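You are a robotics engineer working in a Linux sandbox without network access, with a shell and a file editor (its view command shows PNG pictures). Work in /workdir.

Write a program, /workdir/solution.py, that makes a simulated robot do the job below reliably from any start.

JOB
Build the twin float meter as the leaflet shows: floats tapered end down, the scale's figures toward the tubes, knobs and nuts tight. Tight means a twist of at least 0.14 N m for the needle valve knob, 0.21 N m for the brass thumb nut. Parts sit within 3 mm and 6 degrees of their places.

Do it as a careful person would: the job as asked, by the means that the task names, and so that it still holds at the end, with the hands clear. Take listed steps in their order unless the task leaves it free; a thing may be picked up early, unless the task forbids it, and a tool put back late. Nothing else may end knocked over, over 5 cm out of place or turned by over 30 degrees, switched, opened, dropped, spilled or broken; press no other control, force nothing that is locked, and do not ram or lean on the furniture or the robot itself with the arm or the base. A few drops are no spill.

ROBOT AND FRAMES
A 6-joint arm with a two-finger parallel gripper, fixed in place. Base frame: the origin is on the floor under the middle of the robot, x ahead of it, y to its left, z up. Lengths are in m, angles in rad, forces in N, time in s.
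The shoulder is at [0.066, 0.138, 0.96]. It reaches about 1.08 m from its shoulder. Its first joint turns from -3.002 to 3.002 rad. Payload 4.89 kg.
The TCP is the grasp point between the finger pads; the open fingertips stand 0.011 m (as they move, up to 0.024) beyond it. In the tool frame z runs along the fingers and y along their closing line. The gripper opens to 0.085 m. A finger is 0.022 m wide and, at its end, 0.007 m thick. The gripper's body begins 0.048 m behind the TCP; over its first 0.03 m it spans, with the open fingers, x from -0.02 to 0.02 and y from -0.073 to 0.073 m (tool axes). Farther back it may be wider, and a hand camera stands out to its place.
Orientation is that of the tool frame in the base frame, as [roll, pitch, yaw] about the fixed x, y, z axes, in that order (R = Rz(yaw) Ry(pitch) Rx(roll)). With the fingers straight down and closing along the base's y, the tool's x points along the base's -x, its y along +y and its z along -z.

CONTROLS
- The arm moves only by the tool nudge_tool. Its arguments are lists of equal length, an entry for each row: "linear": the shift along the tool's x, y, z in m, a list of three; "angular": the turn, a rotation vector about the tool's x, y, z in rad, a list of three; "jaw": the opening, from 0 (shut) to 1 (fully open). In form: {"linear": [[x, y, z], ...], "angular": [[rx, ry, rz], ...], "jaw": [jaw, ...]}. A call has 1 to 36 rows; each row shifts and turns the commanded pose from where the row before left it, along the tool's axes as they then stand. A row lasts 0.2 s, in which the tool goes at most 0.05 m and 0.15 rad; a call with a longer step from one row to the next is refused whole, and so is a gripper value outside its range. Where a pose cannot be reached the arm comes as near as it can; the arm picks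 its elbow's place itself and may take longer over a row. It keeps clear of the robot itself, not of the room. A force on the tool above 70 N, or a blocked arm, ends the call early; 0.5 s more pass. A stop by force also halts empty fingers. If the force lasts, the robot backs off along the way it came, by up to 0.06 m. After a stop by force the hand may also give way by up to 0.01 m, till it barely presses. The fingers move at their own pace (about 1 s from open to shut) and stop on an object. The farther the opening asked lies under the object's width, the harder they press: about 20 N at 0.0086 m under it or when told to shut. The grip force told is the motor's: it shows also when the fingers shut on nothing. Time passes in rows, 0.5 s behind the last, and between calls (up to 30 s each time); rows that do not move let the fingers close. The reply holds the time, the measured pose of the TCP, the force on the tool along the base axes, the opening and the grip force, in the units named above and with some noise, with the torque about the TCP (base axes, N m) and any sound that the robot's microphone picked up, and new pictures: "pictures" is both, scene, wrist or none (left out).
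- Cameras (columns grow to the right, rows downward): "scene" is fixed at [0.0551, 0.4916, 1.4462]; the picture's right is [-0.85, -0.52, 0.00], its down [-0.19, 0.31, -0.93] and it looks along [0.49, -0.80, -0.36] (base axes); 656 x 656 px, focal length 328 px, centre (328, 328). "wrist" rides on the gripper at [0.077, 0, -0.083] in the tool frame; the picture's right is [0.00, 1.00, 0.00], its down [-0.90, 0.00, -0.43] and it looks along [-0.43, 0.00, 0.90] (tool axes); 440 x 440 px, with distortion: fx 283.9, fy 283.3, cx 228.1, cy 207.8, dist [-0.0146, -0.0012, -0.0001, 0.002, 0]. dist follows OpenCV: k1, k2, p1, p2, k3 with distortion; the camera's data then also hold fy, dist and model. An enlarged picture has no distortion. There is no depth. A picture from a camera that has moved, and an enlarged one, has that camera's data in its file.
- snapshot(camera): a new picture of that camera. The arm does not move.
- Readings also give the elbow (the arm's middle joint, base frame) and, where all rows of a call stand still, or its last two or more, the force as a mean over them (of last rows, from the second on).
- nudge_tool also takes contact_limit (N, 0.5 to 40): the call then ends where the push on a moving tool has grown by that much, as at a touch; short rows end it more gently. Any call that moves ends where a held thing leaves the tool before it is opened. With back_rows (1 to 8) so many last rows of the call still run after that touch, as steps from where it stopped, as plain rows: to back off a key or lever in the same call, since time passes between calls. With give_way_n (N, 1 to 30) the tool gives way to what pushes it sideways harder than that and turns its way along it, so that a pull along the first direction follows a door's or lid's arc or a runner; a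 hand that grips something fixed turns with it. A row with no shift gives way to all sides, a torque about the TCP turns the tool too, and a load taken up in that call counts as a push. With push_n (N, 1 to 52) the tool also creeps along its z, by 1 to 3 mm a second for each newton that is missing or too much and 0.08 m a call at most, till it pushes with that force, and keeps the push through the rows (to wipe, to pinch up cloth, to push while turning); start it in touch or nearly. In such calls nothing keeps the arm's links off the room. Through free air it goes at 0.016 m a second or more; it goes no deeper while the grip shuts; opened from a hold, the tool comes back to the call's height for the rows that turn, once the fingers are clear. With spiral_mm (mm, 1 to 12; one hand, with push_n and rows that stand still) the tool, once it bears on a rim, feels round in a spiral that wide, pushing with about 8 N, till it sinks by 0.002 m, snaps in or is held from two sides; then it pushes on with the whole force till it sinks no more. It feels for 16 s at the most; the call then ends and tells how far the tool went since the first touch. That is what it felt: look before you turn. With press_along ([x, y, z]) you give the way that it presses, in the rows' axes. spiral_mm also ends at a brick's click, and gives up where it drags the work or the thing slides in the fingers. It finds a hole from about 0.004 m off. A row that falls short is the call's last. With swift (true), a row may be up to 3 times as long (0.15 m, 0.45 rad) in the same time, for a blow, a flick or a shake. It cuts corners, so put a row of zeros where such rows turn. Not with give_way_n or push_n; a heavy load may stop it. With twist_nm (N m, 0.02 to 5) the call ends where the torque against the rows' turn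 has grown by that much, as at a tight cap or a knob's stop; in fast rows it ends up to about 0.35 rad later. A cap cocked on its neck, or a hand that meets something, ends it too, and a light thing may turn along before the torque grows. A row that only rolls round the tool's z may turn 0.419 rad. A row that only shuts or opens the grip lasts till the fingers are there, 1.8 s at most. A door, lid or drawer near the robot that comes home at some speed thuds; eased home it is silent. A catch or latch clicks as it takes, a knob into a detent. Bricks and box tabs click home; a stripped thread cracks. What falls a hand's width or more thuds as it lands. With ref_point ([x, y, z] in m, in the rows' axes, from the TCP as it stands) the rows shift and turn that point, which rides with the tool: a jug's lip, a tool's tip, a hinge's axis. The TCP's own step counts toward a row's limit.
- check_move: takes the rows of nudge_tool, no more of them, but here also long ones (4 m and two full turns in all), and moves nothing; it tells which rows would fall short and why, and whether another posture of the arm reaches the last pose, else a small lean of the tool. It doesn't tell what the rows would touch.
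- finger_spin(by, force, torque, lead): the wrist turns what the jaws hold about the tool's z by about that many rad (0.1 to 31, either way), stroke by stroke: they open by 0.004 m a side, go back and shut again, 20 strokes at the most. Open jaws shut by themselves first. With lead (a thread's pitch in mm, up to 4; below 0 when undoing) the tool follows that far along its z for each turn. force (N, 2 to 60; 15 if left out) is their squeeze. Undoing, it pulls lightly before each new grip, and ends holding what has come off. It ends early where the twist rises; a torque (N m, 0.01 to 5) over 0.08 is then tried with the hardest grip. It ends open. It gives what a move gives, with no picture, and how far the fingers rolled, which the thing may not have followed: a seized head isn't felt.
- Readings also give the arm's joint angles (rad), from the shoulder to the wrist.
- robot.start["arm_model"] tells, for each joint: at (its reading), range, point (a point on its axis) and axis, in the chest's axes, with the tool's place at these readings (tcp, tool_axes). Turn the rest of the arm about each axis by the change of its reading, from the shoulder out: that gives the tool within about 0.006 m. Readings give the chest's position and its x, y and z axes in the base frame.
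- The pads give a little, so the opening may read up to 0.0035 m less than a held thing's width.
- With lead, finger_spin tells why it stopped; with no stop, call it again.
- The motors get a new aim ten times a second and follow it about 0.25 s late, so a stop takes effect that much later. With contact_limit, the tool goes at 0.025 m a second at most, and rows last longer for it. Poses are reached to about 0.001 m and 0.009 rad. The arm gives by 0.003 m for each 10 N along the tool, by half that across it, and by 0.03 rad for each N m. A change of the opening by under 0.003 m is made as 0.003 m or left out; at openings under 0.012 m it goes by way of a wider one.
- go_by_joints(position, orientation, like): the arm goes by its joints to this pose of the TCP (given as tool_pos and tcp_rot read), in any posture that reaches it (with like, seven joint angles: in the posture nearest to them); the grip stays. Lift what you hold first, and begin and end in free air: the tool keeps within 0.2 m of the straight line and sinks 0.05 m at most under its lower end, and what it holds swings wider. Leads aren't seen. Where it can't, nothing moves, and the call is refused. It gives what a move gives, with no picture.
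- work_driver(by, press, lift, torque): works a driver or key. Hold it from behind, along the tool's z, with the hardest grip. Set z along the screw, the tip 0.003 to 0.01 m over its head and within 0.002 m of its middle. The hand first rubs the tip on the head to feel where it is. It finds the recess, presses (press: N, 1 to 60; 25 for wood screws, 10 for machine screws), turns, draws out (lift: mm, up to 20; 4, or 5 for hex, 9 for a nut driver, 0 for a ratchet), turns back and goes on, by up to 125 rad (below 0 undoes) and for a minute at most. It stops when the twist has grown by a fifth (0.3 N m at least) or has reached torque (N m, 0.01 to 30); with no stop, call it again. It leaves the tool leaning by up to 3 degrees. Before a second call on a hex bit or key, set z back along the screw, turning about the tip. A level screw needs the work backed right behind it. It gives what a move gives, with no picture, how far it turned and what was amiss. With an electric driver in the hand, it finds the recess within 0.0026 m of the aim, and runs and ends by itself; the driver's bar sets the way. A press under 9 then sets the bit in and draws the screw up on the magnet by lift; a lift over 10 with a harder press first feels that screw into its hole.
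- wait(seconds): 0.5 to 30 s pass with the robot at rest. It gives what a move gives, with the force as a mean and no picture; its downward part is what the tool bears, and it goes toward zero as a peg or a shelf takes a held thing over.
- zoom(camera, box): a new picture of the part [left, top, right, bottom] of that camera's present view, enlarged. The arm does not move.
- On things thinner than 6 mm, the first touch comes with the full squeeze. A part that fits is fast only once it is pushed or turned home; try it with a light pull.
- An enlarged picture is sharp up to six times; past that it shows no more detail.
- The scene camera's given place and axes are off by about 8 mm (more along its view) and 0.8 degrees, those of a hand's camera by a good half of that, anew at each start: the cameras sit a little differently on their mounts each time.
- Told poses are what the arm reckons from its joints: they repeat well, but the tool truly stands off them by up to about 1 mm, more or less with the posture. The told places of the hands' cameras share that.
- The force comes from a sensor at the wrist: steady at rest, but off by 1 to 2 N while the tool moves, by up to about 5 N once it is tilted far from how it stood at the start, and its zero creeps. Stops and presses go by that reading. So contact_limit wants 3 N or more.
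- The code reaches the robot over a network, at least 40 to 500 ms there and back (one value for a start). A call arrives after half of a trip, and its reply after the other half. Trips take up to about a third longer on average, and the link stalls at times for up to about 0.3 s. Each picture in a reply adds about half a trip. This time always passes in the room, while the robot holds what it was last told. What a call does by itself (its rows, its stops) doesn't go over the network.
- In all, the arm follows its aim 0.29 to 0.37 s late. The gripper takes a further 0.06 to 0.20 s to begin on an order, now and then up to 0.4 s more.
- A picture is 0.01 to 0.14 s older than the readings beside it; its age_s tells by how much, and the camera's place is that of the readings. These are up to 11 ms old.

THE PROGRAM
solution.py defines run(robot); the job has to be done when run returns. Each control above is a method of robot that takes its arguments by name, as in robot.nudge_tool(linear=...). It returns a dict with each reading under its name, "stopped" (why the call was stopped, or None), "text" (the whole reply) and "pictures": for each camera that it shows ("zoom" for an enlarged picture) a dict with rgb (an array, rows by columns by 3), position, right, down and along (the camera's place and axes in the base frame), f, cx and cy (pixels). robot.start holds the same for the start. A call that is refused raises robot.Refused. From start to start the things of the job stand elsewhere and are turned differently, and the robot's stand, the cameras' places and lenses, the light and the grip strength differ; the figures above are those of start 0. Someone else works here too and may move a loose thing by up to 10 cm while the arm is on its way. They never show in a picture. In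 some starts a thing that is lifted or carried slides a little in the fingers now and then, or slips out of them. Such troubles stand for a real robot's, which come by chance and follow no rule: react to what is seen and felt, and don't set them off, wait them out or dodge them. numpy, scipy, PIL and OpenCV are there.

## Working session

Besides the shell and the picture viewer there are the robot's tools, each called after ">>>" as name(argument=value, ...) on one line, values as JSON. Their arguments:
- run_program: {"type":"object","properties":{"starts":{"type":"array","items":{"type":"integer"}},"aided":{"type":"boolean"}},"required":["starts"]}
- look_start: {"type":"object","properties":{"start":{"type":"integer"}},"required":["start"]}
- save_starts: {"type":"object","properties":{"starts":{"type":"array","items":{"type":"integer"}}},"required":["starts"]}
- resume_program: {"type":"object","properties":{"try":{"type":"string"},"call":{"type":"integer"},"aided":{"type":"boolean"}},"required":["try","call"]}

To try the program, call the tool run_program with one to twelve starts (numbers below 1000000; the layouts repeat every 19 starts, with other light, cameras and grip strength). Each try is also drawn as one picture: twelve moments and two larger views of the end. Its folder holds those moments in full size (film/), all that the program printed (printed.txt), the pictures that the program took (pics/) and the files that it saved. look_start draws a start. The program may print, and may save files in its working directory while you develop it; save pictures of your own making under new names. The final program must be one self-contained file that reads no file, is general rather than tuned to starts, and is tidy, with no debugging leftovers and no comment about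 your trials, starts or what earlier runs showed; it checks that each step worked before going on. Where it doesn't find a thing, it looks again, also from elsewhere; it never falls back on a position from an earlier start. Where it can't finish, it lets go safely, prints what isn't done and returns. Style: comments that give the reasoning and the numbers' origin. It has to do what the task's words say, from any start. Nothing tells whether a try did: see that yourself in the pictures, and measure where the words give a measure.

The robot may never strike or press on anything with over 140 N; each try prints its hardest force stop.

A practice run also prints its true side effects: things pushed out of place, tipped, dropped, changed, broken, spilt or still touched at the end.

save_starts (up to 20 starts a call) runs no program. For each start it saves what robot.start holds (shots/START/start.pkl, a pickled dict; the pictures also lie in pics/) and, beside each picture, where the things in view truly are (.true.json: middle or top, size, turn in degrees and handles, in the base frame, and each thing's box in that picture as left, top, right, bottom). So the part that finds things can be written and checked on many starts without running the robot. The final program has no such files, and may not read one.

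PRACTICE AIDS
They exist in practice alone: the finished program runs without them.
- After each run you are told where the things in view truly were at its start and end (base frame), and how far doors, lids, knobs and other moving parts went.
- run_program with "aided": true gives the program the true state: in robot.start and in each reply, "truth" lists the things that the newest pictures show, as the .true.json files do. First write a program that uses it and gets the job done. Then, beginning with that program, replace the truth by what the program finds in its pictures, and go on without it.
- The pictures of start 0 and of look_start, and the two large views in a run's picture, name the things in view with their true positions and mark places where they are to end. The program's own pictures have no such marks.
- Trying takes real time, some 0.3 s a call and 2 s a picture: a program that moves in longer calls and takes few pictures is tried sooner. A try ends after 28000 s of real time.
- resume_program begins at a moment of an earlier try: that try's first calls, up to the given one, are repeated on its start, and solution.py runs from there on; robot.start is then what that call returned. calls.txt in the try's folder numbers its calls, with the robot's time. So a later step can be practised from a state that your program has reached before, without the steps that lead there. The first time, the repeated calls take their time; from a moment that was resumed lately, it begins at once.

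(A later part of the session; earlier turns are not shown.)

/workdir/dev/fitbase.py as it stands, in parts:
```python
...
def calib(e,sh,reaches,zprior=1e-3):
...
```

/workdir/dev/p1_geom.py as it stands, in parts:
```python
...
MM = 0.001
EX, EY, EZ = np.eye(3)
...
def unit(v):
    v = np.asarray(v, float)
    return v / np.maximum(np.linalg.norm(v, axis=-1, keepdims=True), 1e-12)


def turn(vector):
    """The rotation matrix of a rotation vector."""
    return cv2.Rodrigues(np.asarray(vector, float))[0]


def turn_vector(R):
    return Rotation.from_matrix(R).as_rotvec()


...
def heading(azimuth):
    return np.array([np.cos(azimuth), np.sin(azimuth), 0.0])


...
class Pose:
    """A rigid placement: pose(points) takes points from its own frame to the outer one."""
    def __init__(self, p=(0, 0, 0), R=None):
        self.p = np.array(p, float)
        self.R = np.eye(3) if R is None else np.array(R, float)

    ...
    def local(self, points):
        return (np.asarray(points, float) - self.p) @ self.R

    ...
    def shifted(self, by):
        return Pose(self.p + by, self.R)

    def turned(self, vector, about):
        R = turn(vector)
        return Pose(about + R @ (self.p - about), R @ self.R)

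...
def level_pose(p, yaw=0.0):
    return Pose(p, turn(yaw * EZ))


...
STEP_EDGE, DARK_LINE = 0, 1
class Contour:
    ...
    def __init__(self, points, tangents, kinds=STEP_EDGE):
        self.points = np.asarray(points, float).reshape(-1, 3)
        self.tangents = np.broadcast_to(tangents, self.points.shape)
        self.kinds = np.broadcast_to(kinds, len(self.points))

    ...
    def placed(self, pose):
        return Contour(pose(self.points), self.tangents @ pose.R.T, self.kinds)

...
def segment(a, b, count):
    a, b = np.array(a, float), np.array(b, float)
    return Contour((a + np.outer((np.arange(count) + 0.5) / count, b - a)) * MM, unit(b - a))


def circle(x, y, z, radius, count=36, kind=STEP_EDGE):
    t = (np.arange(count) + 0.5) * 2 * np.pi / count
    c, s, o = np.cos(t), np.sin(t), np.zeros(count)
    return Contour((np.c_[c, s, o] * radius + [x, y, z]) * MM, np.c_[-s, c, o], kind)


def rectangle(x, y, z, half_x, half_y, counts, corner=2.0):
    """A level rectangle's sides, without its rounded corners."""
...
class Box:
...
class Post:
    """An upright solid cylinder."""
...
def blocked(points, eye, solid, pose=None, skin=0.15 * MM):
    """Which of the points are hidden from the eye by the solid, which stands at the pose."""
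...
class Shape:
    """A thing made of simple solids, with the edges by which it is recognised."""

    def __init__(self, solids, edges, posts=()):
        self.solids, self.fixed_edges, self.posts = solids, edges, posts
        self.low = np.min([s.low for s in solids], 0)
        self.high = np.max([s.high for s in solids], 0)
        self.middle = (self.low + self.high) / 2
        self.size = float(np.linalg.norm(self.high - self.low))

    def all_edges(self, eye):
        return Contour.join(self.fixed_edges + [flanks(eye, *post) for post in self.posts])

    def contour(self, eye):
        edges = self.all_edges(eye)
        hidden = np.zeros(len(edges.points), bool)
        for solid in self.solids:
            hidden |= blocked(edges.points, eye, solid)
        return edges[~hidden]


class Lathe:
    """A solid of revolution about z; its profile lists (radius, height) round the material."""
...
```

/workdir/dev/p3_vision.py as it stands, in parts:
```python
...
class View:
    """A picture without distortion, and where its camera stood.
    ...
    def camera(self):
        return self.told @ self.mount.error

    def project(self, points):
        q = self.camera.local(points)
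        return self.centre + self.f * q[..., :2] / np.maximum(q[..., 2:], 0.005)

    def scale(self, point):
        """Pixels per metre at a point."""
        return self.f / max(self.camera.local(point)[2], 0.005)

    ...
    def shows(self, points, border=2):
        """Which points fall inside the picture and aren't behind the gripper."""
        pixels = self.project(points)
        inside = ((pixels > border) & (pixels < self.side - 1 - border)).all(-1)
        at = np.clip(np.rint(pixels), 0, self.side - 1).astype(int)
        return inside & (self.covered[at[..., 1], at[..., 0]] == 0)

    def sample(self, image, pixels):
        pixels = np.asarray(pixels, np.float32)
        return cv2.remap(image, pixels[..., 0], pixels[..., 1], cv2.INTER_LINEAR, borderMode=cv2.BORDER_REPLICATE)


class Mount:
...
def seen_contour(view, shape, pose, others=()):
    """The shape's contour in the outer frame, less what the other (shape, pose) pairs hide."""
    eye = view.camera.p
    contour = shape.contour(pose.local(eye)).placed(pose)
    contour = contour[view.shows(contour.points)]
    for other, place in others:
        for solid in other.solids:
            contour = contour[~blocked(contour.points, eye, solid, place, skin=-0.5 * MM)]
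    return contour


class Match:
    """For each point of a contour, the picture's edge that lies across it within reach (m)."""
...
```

View /workdir/pics/a.png

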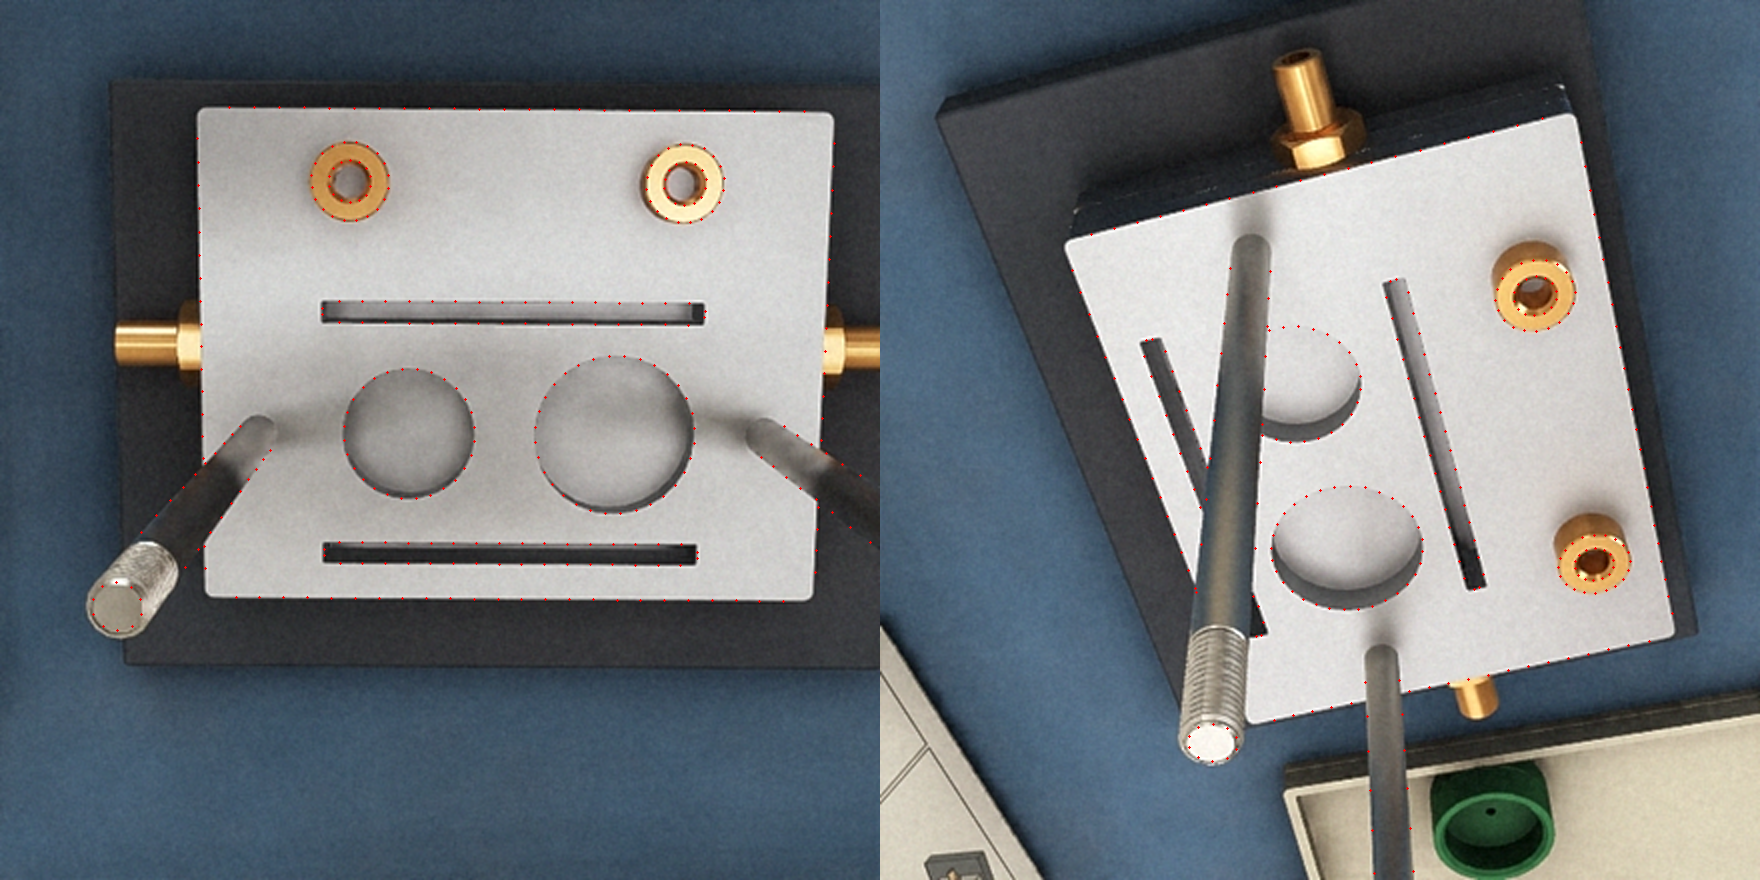

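```bash
cd /workdir; cat > dev/data.py <<'EOF'
import pickle
def load(s):
    log,T=pickle.load(open(f'/workdir/data/c{s}.pkl','rb'));m=Mount()
    c=pickle.load(open('/workdir/data/calib.pkl','rb'))[s];m.error=Pose(c[0],c[1])
    V=[(tag,View(r['pictures']['zoom'],m)) for tag,a,r in log if 'zoom' in r['pictures']]
    for t in T:
        P=np.array(t['centre']);t['views']=[v for tag,v in V if tag=='part:'+t['name'] and np.abs(v.project(P)-220).max()<110]
    return V,T,Pose(c[2],c[3]),m
def draw(v,items,k=1,crop=None):
    im=cv2.resize(v.rgb,None,fx=k,fy=k,interpolation=cv2.INTER_CUBIC)
    for pts in items:
        for u in v.project(pts): cv2.circle(im,tuple(np.rint((u+0.5)*k-0.5).astype(int).tolist()),1 if k>1 else 0,(255,0,255),-1)
    if crop is not None:
        u=(v.project(crop[0])*k).astype(int);h=crop[1];im=cv2.copyMakeBorder(im,h,h,h,h,0)[u[1]:u[1]+2*h,u[0]:u[0]+2*h]
    return im
def sheet(ims,n,name='pics/a.png'):
    ims=list(ims);ims+=[ims[0]*0]*(-len(ims)%n)
    cv2.imwrite(name,np.vstack([np.hstack(ims[i:i+n]) for i in range(0,len(ims),n)])[...,::-1])
EOF
cat > dev/t2.py <<'EOF'
for f in('p1_geom','p3_vision','data'): exec(open(f'dev/{f}.py').read())
ims=[]
for s,n in((2,'knob'),(12,'knob'),(4,'stop'),(10,'float'),(7,'nut'),(3,'stop')):
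    V,T,B,m=load(s);t=max([t for t in T if n in t['name']],key=lambda t:t['tilt'])
    for v in t['views']:
        k=0.9*400/(v.scale(np.array(t['centre']))*0.04)
        im=draw(v,[],k,(np.array(t['centre']),180));ims.append(im)
sheet(ims,4)
EOF
python3 dev/t2.py
```

```text
(no output)
```

View /workdir/pics/a.png

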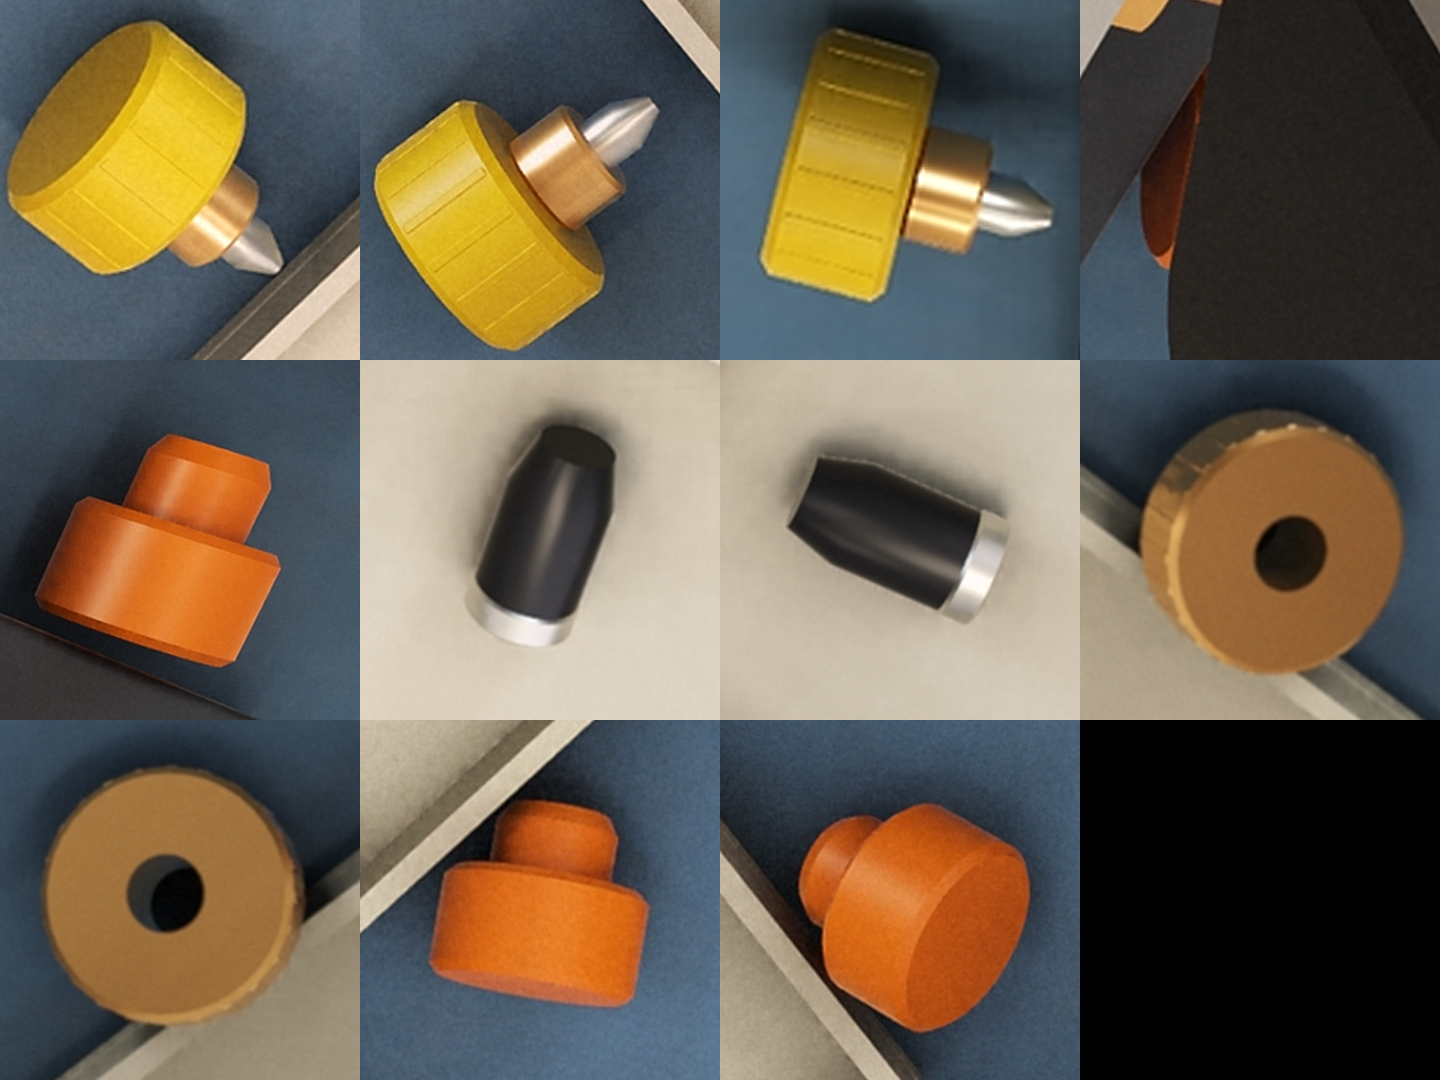

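```bash
cd /workdir; cat >> dev/p1_geom.py <<'EOF'


def turned_shape(profile, marks=()):
    """A turned part. Its profile starts on the axis and runs out, up and back in."""
    edges = [circle(0, 0, z, r, int(14 + 2 * r)) for r, z in profile if r > 0]
    posts = [(0, 0, low, high, int(np.clip((high[1] - low[1]) / 1.5, 1, 16)))
             for low, high in zip(profile, profile[1:]) if high[1] - low[1] > 1.4]
    return Shape([Lathe(profile)], edges + list(marks), posts)
EOF
cat >> dev/p3_vision.py <<'EOF'


def fit(views, shape, pose, reaches, stiffness=(0, 0, 0, 0, 0, 0), others=()):
    """Moves the pose till the shape's contour lies on the pictures' edges.

    `reaches` (mm) narrow from round to round. `stiffness` ties the shifts and turns along the
    outer axes to the first pose, each worth so many edge points (turns as if on a 10 mm arm).
    Returns the pose and the share of the contour that lies on edges.
    """
    first, support = pose, 0.0
    arm = np.array([1, 1, 1, 0.01, 0.01, 0.01]) ** 2
    for reach in np.asarray(reaches) * MM:
        middle = pose(shape.middle)
        gone = np.r_[middle - first(shape.middle), turn_vector(pose.R @ first.R.T)]
        normal, pull = np.diag((np.add(stiffness, 0.1)) * arm), -np.multiply(stiffness, arm) * gone
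        supports = []
        for view in views:
            contour = seen_contour(view, shape, pose, others)
            if len(contour.points) < 6:
                continue
            match = Match(view, contour, reach)
            weights, slopes = match.weights(reach / 2), match.slopes(middle)
            normal += slopes.T @ (slopes * weights[:, None])
            pull += slopes.T @ (weights * match.offsets / match.scale)
            supports.append(match.weights(0.3 * MM))
        if not supports:
            return pose, 0.0
        step = np.linalg.solve(normal, pull)
        pose = pose.turned(step[3:], middle).shifted(step[:3])
        support = float(np.concatenate(supports).mean())
    return pose, support
EOF
cat > dev/fitparts.py <<'EOF'
for f in('p1_geom','p3_vision','data'): exec(open(f'dev/{f}.py').read())
import sys
def bush(r,ri): return [(0,0),(r-1.5,0),(r,2),(r,17.3),(r-.7,18),(ri+1,18),(ri,17),(ri,6),(1.3,6),(1.3,1),(0,1)]
def stop(r,rs): return [(0,0),(rs-1.5,0),(rs,1.5),(rs,8),(r-1,8),(r,9),(r,19),(r-1,20),(0,20)]
def flo(r,rb): return [(0,0),(rb,0),(r,6),(r,19.5),(r,22.4),(r-.6,23),(0,23)]
PR={'wide tube bush':bush(16.5,13.4),'narrow tube bush':bush(13.5,10.4),'wide float stop':stop(14.5,9.7),'narrow float stop':stop(11.5,6.7),
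'wide float':flo(9,6),'narrow float':flo(6.5,4),'needle valve knob':[(0,0),(1,0),(3,4),(3,9),(6,9),(6,17),(12,17),(13,18),(13,29),(12,30),(0,30)],
'brass thumb nut':[(4.2,0),(8,0),(8,5),(13,5),(14,6),(14,14),(13,15),(4.2,15)]}
DATA=[load(s) for s in range(19) if s!=13]
ims=[]
for name,pr in PR.items():
    pr=np.array(pr,float);inst=[]
    sh=turned_shape([tuple(p) for p in pr])
    for V,T,B,m in DATA:
        for t in T:
            if t['name']==name and len(t['views'])==2:
                P=np.array(t['centre']);best=None
                for az in (np.arange(12)*np.pi/6 if t['tilt'] else [0]):
                    R=turn(np.radians(t['tilt'])*heading(az));p=Pose(P-R@sh.middle,R)
                    p,sc=fit(t['views'],sh,p,[2,2,1.5,1,1,.7,.7],(0,0,0,0,0,0) if t['tilt'] else (0,0,10,1e4,1e4,1e4))
                    if best is None or sc>best[1]:best=(p,sc)
                if best[1]>0.3: inst.append([t,best[0],best[1]])
    for it in range(4):
        sh=turned_shape([tuple(p) for p in pr]);n=pr.size;HH=np.eye(n)*3e-6;gg=np.zeros(n)
        def alt(k):
            q=pr.copy();q.flat[k]+=0.001*(q.flat[k]>0 or k%2)
            e=[circle(0,0,z,r,int(14+2*r0)) for (r,z),(r0,_) in zip(q,pr) if r0>0]
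            po=[(0,0,tuple(a),tuple(b),int(np.clip((b0[1]-a0[1])/1.5,1,16))) for a,b,a0,b0 in zip(q,q[1:],pr,pr[1:]) if b0[1]-a0[1]>1.4]
            return Shape(sh.solids,e,po)
        alts=[alt(k) for k in range(n)];cnt=np.zeros(n)
        for e in inst:
            t=e[0];st=np.array((0,0,0,0,0,1) if t['tilt'] else (0,0,0,1e4,1e4,1e4),float)
            e[1],e[2]=fit(t['views'],sh,e[1],[.7,.5],st);p=e[1]
            H=np.diag(np.r_[np.zeros(n),(st+.1)*[1,1,1,1e-4,1e-4,1e-4]]);g=np.zeros(n+6)
            for v in t['views']:
                eye=p.local(v.camera.p);C=sh.all_edges(eye);keep=v.shows(p(C.points))&~blocked(C.points,eye,sh.solids[0])
                M=Match(v,C[keep].placed(p),0.0007);w=M.weights(0.0004)*(4 if t['tilt']>10 else 1);S=M.slopes(p(sh.middle))
                J=np.c_[np.stack([(((q.all_edges(eye).points-C.points)[keep]@p.R.T)*S[:,:3]).sum(1)/0.001 for q in alts],1),S]
                H+=J.T@(J*w[:,None]);g+=J.T@(w*M.offsets/M.scale)
            K=H[:n,n:]@np.linalg.inv(H[n:,n:]);HH+=H[:n,:n]-K@H[n:,:n];gg+=g[:n]-K@g[n:]
        top=np.flatnonzero(pr[:,1]==pr[:,1].max())
        for k in top: HH[2*k+1,2*k+1]+=1
        pr+=np.linalg.solve(HH,gg).reshape(-1,2);pr[top,1]=pr[top,1].round(1)
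    print(name,len(inst),[tuple(x) for x in pr.round(2).tolist()],'info',np.sqrt(np.diag(HH)*1e6).round().astype(int).clip(0,99).reshape(-1,2).tolist())
    print('   score',np.round(np.percentile([e[2] for e in inst],[0,20,50,100]),2),'dz',np.round(np.percentile([(e[1](sh.middle)-e[0]['centre'])[2]*1e3 for e in inst],[0,20,50,80,100]),1))
    e=max(inst,key=lambda e:e[0]['tilt'])
    for v in e[0]['views'][:1]:
        k=10000/v.scale(e[1].p);ims.append(draw(v,[seen_contour(v,sh,e[1]).points],k,(e[1](sh.middle),200)))
sheet(ims,4)
EOF
time python3 dev/fitparts.py
```

```text
wide tube bush 14 [(0.0, 0.0), (15.29, -0.26), (16.45, 1.02), (16.45, 17.89), (16.43, 18.0), (14.62, 18.0), (13.43, 16.71), (13.89, 5.6), (1.33, 8.06), (1.41, 0.74), (0.0, 1.0)] info [[2, 2], [2, 2], [25, 6], [35, 10], [32, 99], [31, 99], [30, 9], [13, 4], [19, 6], [6, 2], [2, 2]]
   score [0.58 0.64 0.81 0.86] dz [-1.  -0.1  0.2  0.7  1. ]
narrow tube bush 14 [(0.0, 0.0), (12.37, -0.33), (13.48, 1.07), (13.45, 17.87), (13.44, 18.0), (11.62, 18.0), (10.43, 16.7), (10.86, 5.8), (1.33, 7.87), (1.27, 0.77), (0.0, 1.0)] info [[2, 2], [3, 3], [25, 6], [33, 10], [30, 99], [29, 99], [28, 9], [12, 4], [16, 4], [6, 2], [2, 2]]
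   score [0.6  0.67 0.75 0.84] dz [-0.4 -0.1  0.2  0.6  2. ]
wide float stop 17 [(0.0, 0.0), (8.39, -0.15), (9.74, 1.54), (9.7, 8.0), (13.58, 7.93), (14.41, 8.4), (14.49, 18.66), (13.57, 20.0), (0.0, 20.0)] info [[2, 2], [3, 3], [4, 3], [2, 2], [2, 2], [24, 7], [34, 9], [30, 99], [2, 99]]
   score [0.5  0.63 0.75 0.86] dz [-0.7 -0.1  0.4  1.1  1.6]
narrow float stop 16 [(0.0, 0.0), (5.31, -0.28), (6.89, 1.64), (6.59, 8.0), (10.27, 7.74), (11.41, 8.69), (11.48, 18.82), (10.55, 20.0), (0.0, 20.0)] info [[2, 2], [4, 7], [7, 7], [2, 2], [5, 8], [22, 10], [32, 11], [27, 99], [2, 99]]
   score [0.54 0.61 0.77 0.85] dz [-0.5  0.   0.4  0.9  1.9]
wide float 17 [(0.0, 0.0), (6.3, -0.69), (8.68, 5.35), (8.73, 18.96), (8.73, 22.41), (8.52, 23.0), (0.0, 23.0)] info [[2, 2], [10, 5], [21, 5], [21, 7], [25, 8], [28, 99], [2, 99]]
   score [0.47 0.56 0.61 0.71] dz [0.  0.5 0.9 1.1 1.8]
narrow float 14 [(0.0, 0.0), (4.05, 0.17), (6.15, 5.98), (6.14, 19.18), (6.19, 22.58), (5.86, 23.0), (0.0, 23.0)] info [[2, 2], [11, 10], [17, 7], [19, 10], [20, 11], [21, 99], [2, 99]]
   score [0.4  0.48 0.51 0.59] dz [-1.   0.   0.3  0.5  1.6]
needle valve knob 30 [(0.0, 0.0), (1.02, 0.03), (3.0, 3.65), (3.04, 8.77), (6.01, 8.5), (5.66, 16.75), (12.43, 16.48), (13.02, 17.15), (13.01, 28.59), (11.84, 30.0), (0.0, 30.0)] info [[2, 2], [11, 9], [11, 8], [4, 5], [12, 11], [5, 5], [12, 12], [34, 15], [45, 18], [36, 99], [2, 99]]
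   score [0.29 0.64 0.73 0.85] dz [-0.5  0.3  0.6  1.3  2. ]
brass thumb nut 33 [(4.42, 0.2), (8.0, 0.15), (8.0, 5.0), (13.54, 5.22), (14.05, 5.8), (14.02, 13.93), (13.21, 15.0), (4.24, 15.0)] info [[13, 4], [6, 7], [2, 2], [14, 13], [41, 16], [50, 19], [49, 99], [40, 99]]
   score [0.41 0.53 0.72 0.86] dz [-0.7 -0.   0.6  1.2  2.7]
real	0m27.498s
user	0m24.187s
sys	0m3.476s
```

View /workdir/pics/a.png

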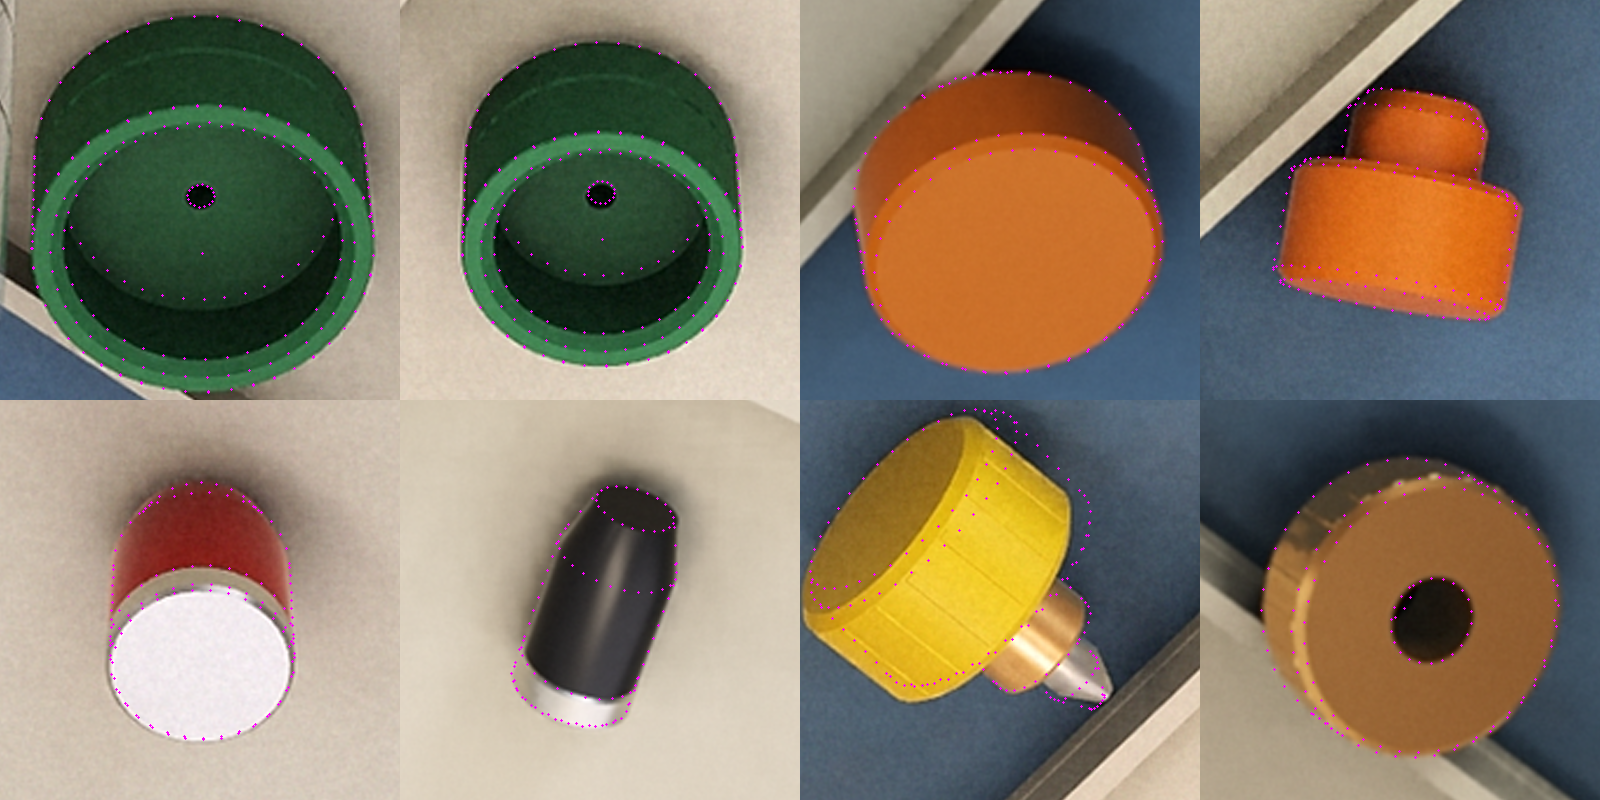

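```bash
cd /workdir; cat > dev/p2_models.py <<'EOF'


# ------------------------------------------------------- the things of the job
# All sizes are in mm, measured by fitting these models to enlarged pictures. Each thing's frame
# has its origin under its middle and z up, as it stands in the finished meter.

BLOCK_TOP, PORT_TOP, ROD_TOP = 40, 49, 184
TUBE_LINE, ROD_X, SOCKET_X, PORT_X, PORT_Y = 8, 54, 22, 34, -45
FRONT_SLOT, BACK_SLOT = -18, 34

# The base's x runs to the right and its y to the back, as seen from the knobs' side.
BASE = Shape(
    [Box((-90, 90), (-68, 68), (0, 14)), Box((-66, 66), (-60, 44), (0, BLOCK_TOP)),
     Box((-88, 88), (-18, -2), (14, 36))]
    + [Post(s * ROD_X, TUBE_LINE, 4, (BLOCK_TOP, ROD_TOP)) for s in (-1, 1)]
    + [Post(s * PORT_X, PORT_Y, 8, (BLOCK_TOP, PORT_TOP)) for s in (-1, 1)],
    [rectangle(0, -8, BLOCK_TOP + 0.2, 66, 52, (24, 20), 4),
     circle(-SOCKET_X, TUBE_LINE, BLOCK_TOP + 0.2, 17, 32), circle(SOCKET_X, TUBE_LINE, BLOCK_TOP + 0.2, 14, 28)]
    + [rectangle(0, y, BLOCK_TOP + 0.2, 40.3, 2.3, (16, 2), 1) for y in (FRONT_SLOT, BACK_SLOT)]
    + [circle(s * PORT_X, PORT_Y, PORT_TOP + 0.3, r, n) for s in (-1, 1) for r, n in ((7.9, 20), (4.3, 14))]
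    + [circle(s * ROD_X, TUBE_LINE, ROD_TOP, 3, 10) for s in (-1, 1)],
    [(s * ROD_X, TUBE_LINE, (4, BLOCK_TOP + 3), (4, 160), 10) for s in (-1, 1)])


def bush_shape(r):
    return turned_shape([(0, 0), (r - 1.2, 0), (r, 1.2), (r, 18), (r - 1.9, 18), (r - 3.1, 16.8), (r - 3.1, 8), (0, 8)],
                        [circle(0, 0, 8, 1.4, 8)])


def stop_shape(r):
    return turned_shape([(0, 0), (r - 6.3, 0), (r - 4.8, 1.5), (r - 4.8, 8), (r - 1, 8), (r, 9), (r, 19),
                         (r - 1, 20), (0, 20)])


def float_shape(r, foot):
    return turned_shape([(0, 0), (foot, 0), (r, 6), (r, 19), (r, 22.5), (r - 0.4, 23), (0, 23)])


KNOB_SHAPE = turned_shape([(0, 0), (1, 0), (3, 3.6), (3, 8.5), (5.8, 8.5), (5.8, 16.5), (12, 16.5), (13, 17.4),
                           (13, 28.7), (11.9, 30), (0, 30)])
NUT_SHAPE = turned_shape([(4.3, 0), (8, 0), (8, 5), (13.2, 5), (14, 5.8), (14, 14), (13.2, 15), (4.3, 15)])
EOF
cat > dev/t3.py <<'EOF'
for f in('p1_geom','p2_models','p3_vision','data'): exec(open(f'dev/{f}.py').read())
def ortho(v,pose,z,hx,hy,s,vert=False):
    U,W=np.meshgrid(np.arange(-hx,hx,s),np.arange(hy,-hy,-s))
    P=pose(np.stack([U,W,0*U+z],-1)*MM) if not vert else pose(np.stack([U,0*U+z,W+hy-10],-1)*MM)
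    return v.sample(v.rgb,v.project(P))
def grid(im,px,hx=None):
    ov=im.copy();h,w=im.shape[:2]
    for t in range(w//2%px,w,px):cv2.line(ov,(t,0),(t,h),(255,0,0) if t==w//2 else (0,160,255),1)
    for t in range(h//2%px,h,px):cv2.line(ov,(0,t),(w,t),(255,0,0) if t==h//2 else (0,160,255),1)
    return cv2.addWeighted(im,.7,ov,.3,0)
V,T,B,m=load(18)
g=lambda n:[t for t in T if n in t['name']][0]
P=lambda t,z=0.74:level_pose([*t['centre'][:2],z],np.radians(t['yaw']))
tops=[v for tag,v in V if tag=='top']
ims=[grid(ortho(tops[0],P(g('tube parts')),14,150,150,0.5),40),grid(ortho(tops[1],P(g('frame parts')),14,150,150,0.5),40),grid(ortho(g('head')['views'][0],P(g('head')),20,75,75,0.25),40)]
t=g('wide sight');v=t['views'][0];p=P(t,t['foot_top_z'][0]);d=v.camera.p-p.p;p=level_pose(p.p,np.arctan2(d[1],d[0])+np.pi/2)
ims.append(grid(ortho(v,p,0,60,60,0.2,True),50))
for n in('scale','guard'):
    t=g(n);ims.append(grid(ortho(t['views'][0],P(t,0.744),-2,60,60,0.2,True),50))
sheet(ims,3)
for s in range(0,19,3):
    V,T,B,m=load(s);print([(P(g(a)).local(g(b)['centre'])*1e3).round() for a,b in(('tube parts','narrow sight'),('frame parts','scale'),('frame parts','guard'))])
EOF
python3 dev/t3.py
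```

```text
[array([40., 84., 54.]), array([  0., 103.,  56.]), array([ 0., 47., 56.])]
[array([39., 84., 54.]), array([ -1., 104.,  56.]), array([ 0., 48., 56.])]
[array([40., 83., 54.]), array([  0., 104.,  56.]), array([ 1., 48., 56.])]
[array([40., 84., 54.]), array([ -0., 103.,  56.]), array([-0., 47., 56.])]
[array([40., 84., 54.]), array([ -1., 103.,  56.]), array([-1., 48., 56.])]
[array([40., 84., 54.]), array([  0., 104.,  56.]), array([-1., 48., 56.])]
[array([39., 84., 54.]), array([  0., 103.,  56.]), array([ 1., 47., 56.])]
```

View /workdir/pics/a.png

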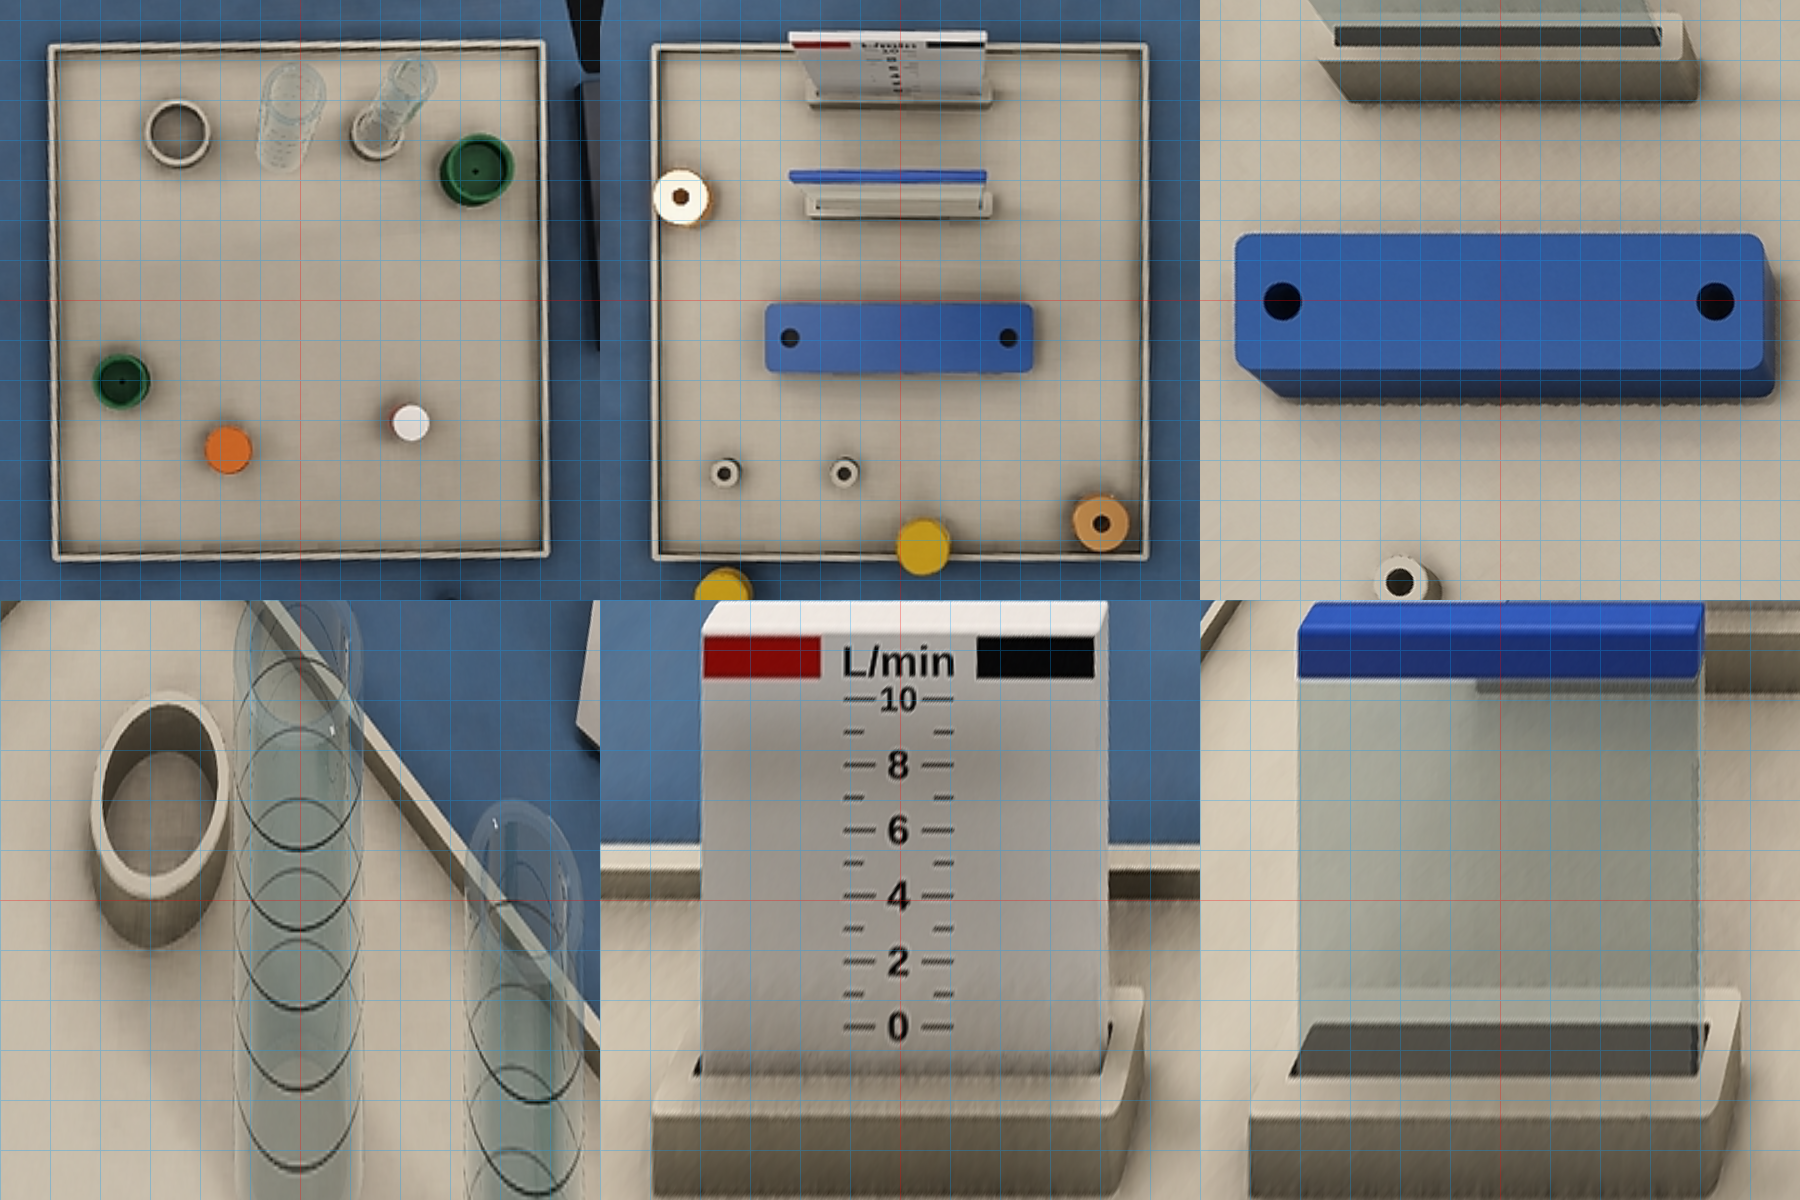

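```bash
cd /workdir; cat >> dev/p2_models.py <<'EOF'


def tube_shape(r):
    """Clear glass: it hides nothing of itself and is known by its five dark rings."""
    rings = [circle(0, 0, z, r, 36, DARK_LINE) for z in (20, 35, 50, 65, 80)]
    return Shape([Lathe([(r - 3, 0), (r, 0), (r, 100), (r - 3, 100)])], rings + [circle(0, 0, 100, r, 24)], clear=True)


def plate_shape(marks, flank_top):
    """A plate 80 x 4 x 104 with its face toward -y; marks are edges on that face as (x, z, x, z)."""
    edges = [rectangle(0, 0, 104, 40, 2, (20, 2), 0.7)]
    edges += [segment((s * 40, y, flank_top), (s * 40, y, 103), 10) for s in (-1, 1) for y in (-2, 2)]
    edges += [segment((a, -2, b), (c, -2, d), int(2 + np.hypot(c - a, d - b) / 5)) for a, b, c, d in marks]
    return Shape([Box((-40, 40), (-2, 2), (0, 104))], edges)


SCALE_SHAPE = plate_shape([(s * 17, 94.5, s * 38, 94.5) for s in (-1, 1)]
                          + [(s * 15.7, 95, s * 15.7, 102) for s in (-1, 1)], 20)
GUARD_SHAPE = plate_shape([(-39, 94, 39, 94)], 20)
HEAD_SHAPE = Shape([Box((-66, 66), (-17, 17), (0, 16))],
                   [rectangle(0, 0, z, 66, 17, (24, 8), 5) for z in (0, 16)]
                   + [circle(s * ROD_X, 0, 16, 4.7, 20) for s in (-1, 1)])

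TRAY_FLOOR, TRAY_RIM = 4, 12


def tray_shape(holders, edges):
    rims = [Box((-125, 125), sorted((s * 126, s * 130)), (0, TRAY_RIM)) for s in (-1, 1)]
    rims += [Box(sorted((s * 121, s * 125)), (-130, 130), (0, TRAY_RIM)) for s in (-1, 1)]
    return Shape([Box((-125, 125), (-130, 130), (0, TRAY_FLOOR))] + rims + holders,
                 [rectangle(0, 0, TRAY_RIM, 124.3 - w, 129.3 - w, (30, 30), 5) for w in (0, 3)] + edges)


TUBE_HOLDERS = ((-60.5, 84, 16.5), (39.5, 84, 13.5))
KNOB_HOLDERS = ((-88, -87), (-28, -87))
SCALE_HOLDER, GUARD_HOLDER = 103.5, 47.5
TUBE_TRAY = tray_shape([Post(x, y, r, (0, 16)) for x, y, r in TUBE_HOLDERS],
                       [circle(x, y, 16, r - w, 16) for x, y, r in TUBE_HOLDERS for w in (0, 3)])
FRAME_TRAY = tray_shape([Box((-46, 46), (y - 6, y + 6), (0, 20)) for y in (SCALE_HOLDER, GUARD_HOLDER)]
                        + [Post(x, y, 7, (0, 12)) for x, y in KNOB_HOLDERS],
                        [rectangle(0, y, 20, 46, 6, (10, 2)) for y in (SCALE_HOLDER, GUARD_HOLDER)]
                        + [circle(x, y, 12, r, 10) for x, y in KNOB_HOLDERS for r in (3.5, 7)])
EOF
python3 - <<'EOF'
s=open('/workdir/dev/p1_geom.py').read()
s=s.replace('''    def __init__(self, solids, edges, posts=()):
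        self.solids, self.fixed_edges, self.posts = solids, edges, posts
''','''    def __init__(self, solids, edges, posts=(), clear=False):
        self.solids, self.fixed_edges, self.posts = solids, edges, posts
        self.opaque = [] if clear else solids
''').replace('''        for solid in self.solids:
            hidden |=''','''        for solid in self.opaque:
            hidden |=''')
open('/workdir/dev/p1_geom.py','w').write(s)
s=open('/workdir/dev/p3_vision.py').read()
s=s.replace("for solid in other.solids:","for solid in other.opaque:")
open('/workdir/dev/p3_vision.py','w').write(s)
EOF
cat > dev/t4.py <<'EOF'
for f in('p1_geom','p2_models','p3_vision','data'): exec(open(f'dev/{f}.py').read())
from collections import defaultdict
SH={'wide tube bush':(bush_shape(16.5),15.5,18,9),'wide float stop':(stop_shape(14.5),13,20,14),'wide float':(float_shape(8.75,6),7,23,12),'narrow float':(float_shape(6.25,4),5,23,12),'needle valve knob':(KNOB_SHAPE,11,30,23),'brass thumb nut':(NUT_SHAPE,11,15,10)}
C=defaultdict(list);res=defaultdict(list)
for s in range(19):
    if s==13: continue
    V,T,B,m=load(s);S=[v for tag,v in V if tag=='obl']
    def add(k,v,P):
        P=P[v.shows(P)]
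        if len(P): C[k].append(np.median(v.sample(v.rgb,v.project(P)[None])[0],0))
    for t in T:
        p=level_pose([*t['centre'][:2],t['foot_top_z'][0]],np.radians(t['yaw']))
        if t['name'] in SH and t['tilt']==0:
            sh,r,zt,zs=SH[t['name']];p,sc=fit(t['views'],sh,p,[2,1,.7],(0,0,10,1e4,1e4,1e4))
            if sc<0.4: continue
            for v in S+t['views']:
                add(t['name']+' top',v,p(circle(0,0,zt,r).points));c=p(circle(0,0,zs,sh.high[0]*1e3).points)
                add(t['name']+' side',v,c[(unit(c-p(EZ*zs*MM))@unit((v.camera.p-p.p)*[1,1,0]))>0.7])
        if 'head' in t['name']:
            for v in S: add('head',v,p(rectangle(0,0,16,40,10,(5,2)).points))
        if 'guard' in t['name']:
            for v in S: add('strip',v,p(rectangle(0,0,104,30,0,(5,1)).points))
        if 'tray' in t['name']:
            for v in S: add('tray',v,p(rectangle(0,0,4,100,100,(15,15)).points));add('bench',v,p(rectangle(0,0,0,145,150,(15,15)).points))
            sh=TUBE_TRAY if 'tube' in t['name'] else FRAME_TRAY
            vs=[v for tag,v in V if tag in('top','obl')];q,sc=fit(vs,sh,p,[3,2,1.5,1,1],(0,0,0,1e6,1e6,0));res[t['name']].append([*(q.p-p.p)*1e3,sc])
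        for n,sh in(('wide sight',tube_shape(13)),('narrow sight',tube_shape(10)),('scale',SCALE_SHAPE),('guard',GUARD_SHAPE),('head',HEAD_SHAPE)):
            if n in t['name']: q,sc=fit(t['views'],sh,p,[2,2,1.5,1,1,.7,.7],(0,0,0,1e6,1e6,0));res[n].append([*(q.p-p.p)*1e3,sc])
for k,c in C.items():
    h=cv2.cvtColor(np.array(c,'f4')[None]/255,cv2.COLOR_RGB2HSV)[0]
    if 'wide float side'==k:h[:,0]=(h[:,0]+180)%360-180
    print(f'{k:24s}',len(c),'H',np.percentile(h[:,0],[2,10,50,90,98]).round(),'S',np.percentile(h[:,1],[2,10,50,90,98]).round(2),'V',np.percentile(h[:,2],[2,10,50,90,98]).round(2))
for k,c in res.items(): print(k,np.mean(c,0).round(2),np.std(c,0).round(2),np.min(c,0)[3].round(2))
EOF
time python3 dev/t4.py
```

```text
tray                     280 H [25. 33. 40. 48. 61.] S [0.06 0.12 0.17 0.22 0.25] V [0.12 0.67 0.78 0.85 0.89]
bench                    308 H [ 30. 202. 208. 211. 214.] S [0.09 0.3  0.36 0.4  0.43] V [0.12 0.4  0.49 0.56 0.6 ]
wide float stop top      49 H [25. 25. 27. 28. 28.] S [0.69 0.75 0.8  0.85 0.86] V [0.72 0.77 0.85 0.95 0.97]
wide float stop side     45 H [14. 17. 20. 24. 25.] S [0.54 0.63 0.83 0.88 0.91] V [0.34 0.37 0.53 0.63 0.82]
strip                    47 H [198. 219. 223. 225. 230.] S [0.21 0.32 0.69 0.73 0.79] V [0.46 0.52 0.68 0.74 0.77]
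head                     76 H [213. 214. 216. 218. 219.] S [0.41 0.57 0.65 0.69 0.7 ] V [0.38 0.54 0.62 0.68 0.72]
needle valve knob side   99 H [37. 40. 43. 46. 48.] S [0.19 0.65 0.85 0.9  0.91] V [0.26 0.34 0.56 0.72 0.78]
needle valve knob top    97 H [30. 46. 47. 49. 50.] S [0.21 0.72 0.82 0.85 0.87] V [0.24 0.76 0.84 0.91 0.94]
brass thumb nut top      78 H [31. 32. 36. 44. 57.] S [0.03 0.2  0.55 0.62 0.63] V [0.56 0.71 0.86 1.   1.  ]
brass thumb nut side     79 H [13. 28. 31. 36. 41.] S [0.08 0.32 0.64 0.7  0.71] V [0.24 0.27 0.62 0.76 0.79]
wide tube bush top       61 H [116. 122. 130. 134. 136.] S [0.35 0.43 0.48 0.52 0.54] V [0.37 0.38 0.44 0.51 0.54]
wide tube bush side      55 H [102. 120. 127. 133. 137.] S [0.15 0.45 0.51 0.55 0.56] V [0.16 0.16 0.21 0.28 0.4 ]
wide float top           56 H [24. 27. 35. 46. 60.] S [0.02 0.06 0.09 0.15 0.16] V [0.68 0.76 0.86 0.96 1.  ]
wide float side          52 H [-10.  -2.   5.  10.  12.] S [0.51 0.54 0.76 0.82 0.85] V [0.26 0.32 0.5  0.59 0.65]
narrow float top         33 H [ 0. 24. 36. 44. 46.] S [0.   0.03 0.1  0.16 0.17] V [0.7  0.75 0.89 0.99 1.  ]
narrow float side        33 H [ 27.  31.  45. 214. 217.] S [0.21 0.25 0.28 0.42 0.5 ] V [0.06 0.07 0.14 0.31 0.49]
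tube parts tray [-0.26  0.18  0.74  0.41] [0.58 0.49 0.52 0.08] 0.21
wide sight [-0.19  0.04  0.54  0.38] [0.88 0.55 0.64 0.14] 0.0
narrow sight [-0.06  0.1   0.61  0.35] [0.64 0.65 0.55 0.12] 0.0
scale [ 0.32  0.14 -0.19  0.47] [0.63 0.94 0.95 0.13] 0.18
guard [ 0.24  0.01 -0.25  0.47] [0.69 1.27 1.42 0.07] 0.28
head [0.3  0.02 0.18 0.65] [0.92 0.83 0.8  0.14] 0.46
frame parts tray [-0.25  0.32  0.55  0.31] [0.74 0.59 0.88 0.08] 0.21
real	0m14.023s
user	0m13.667s
sys	0m0.508s
```

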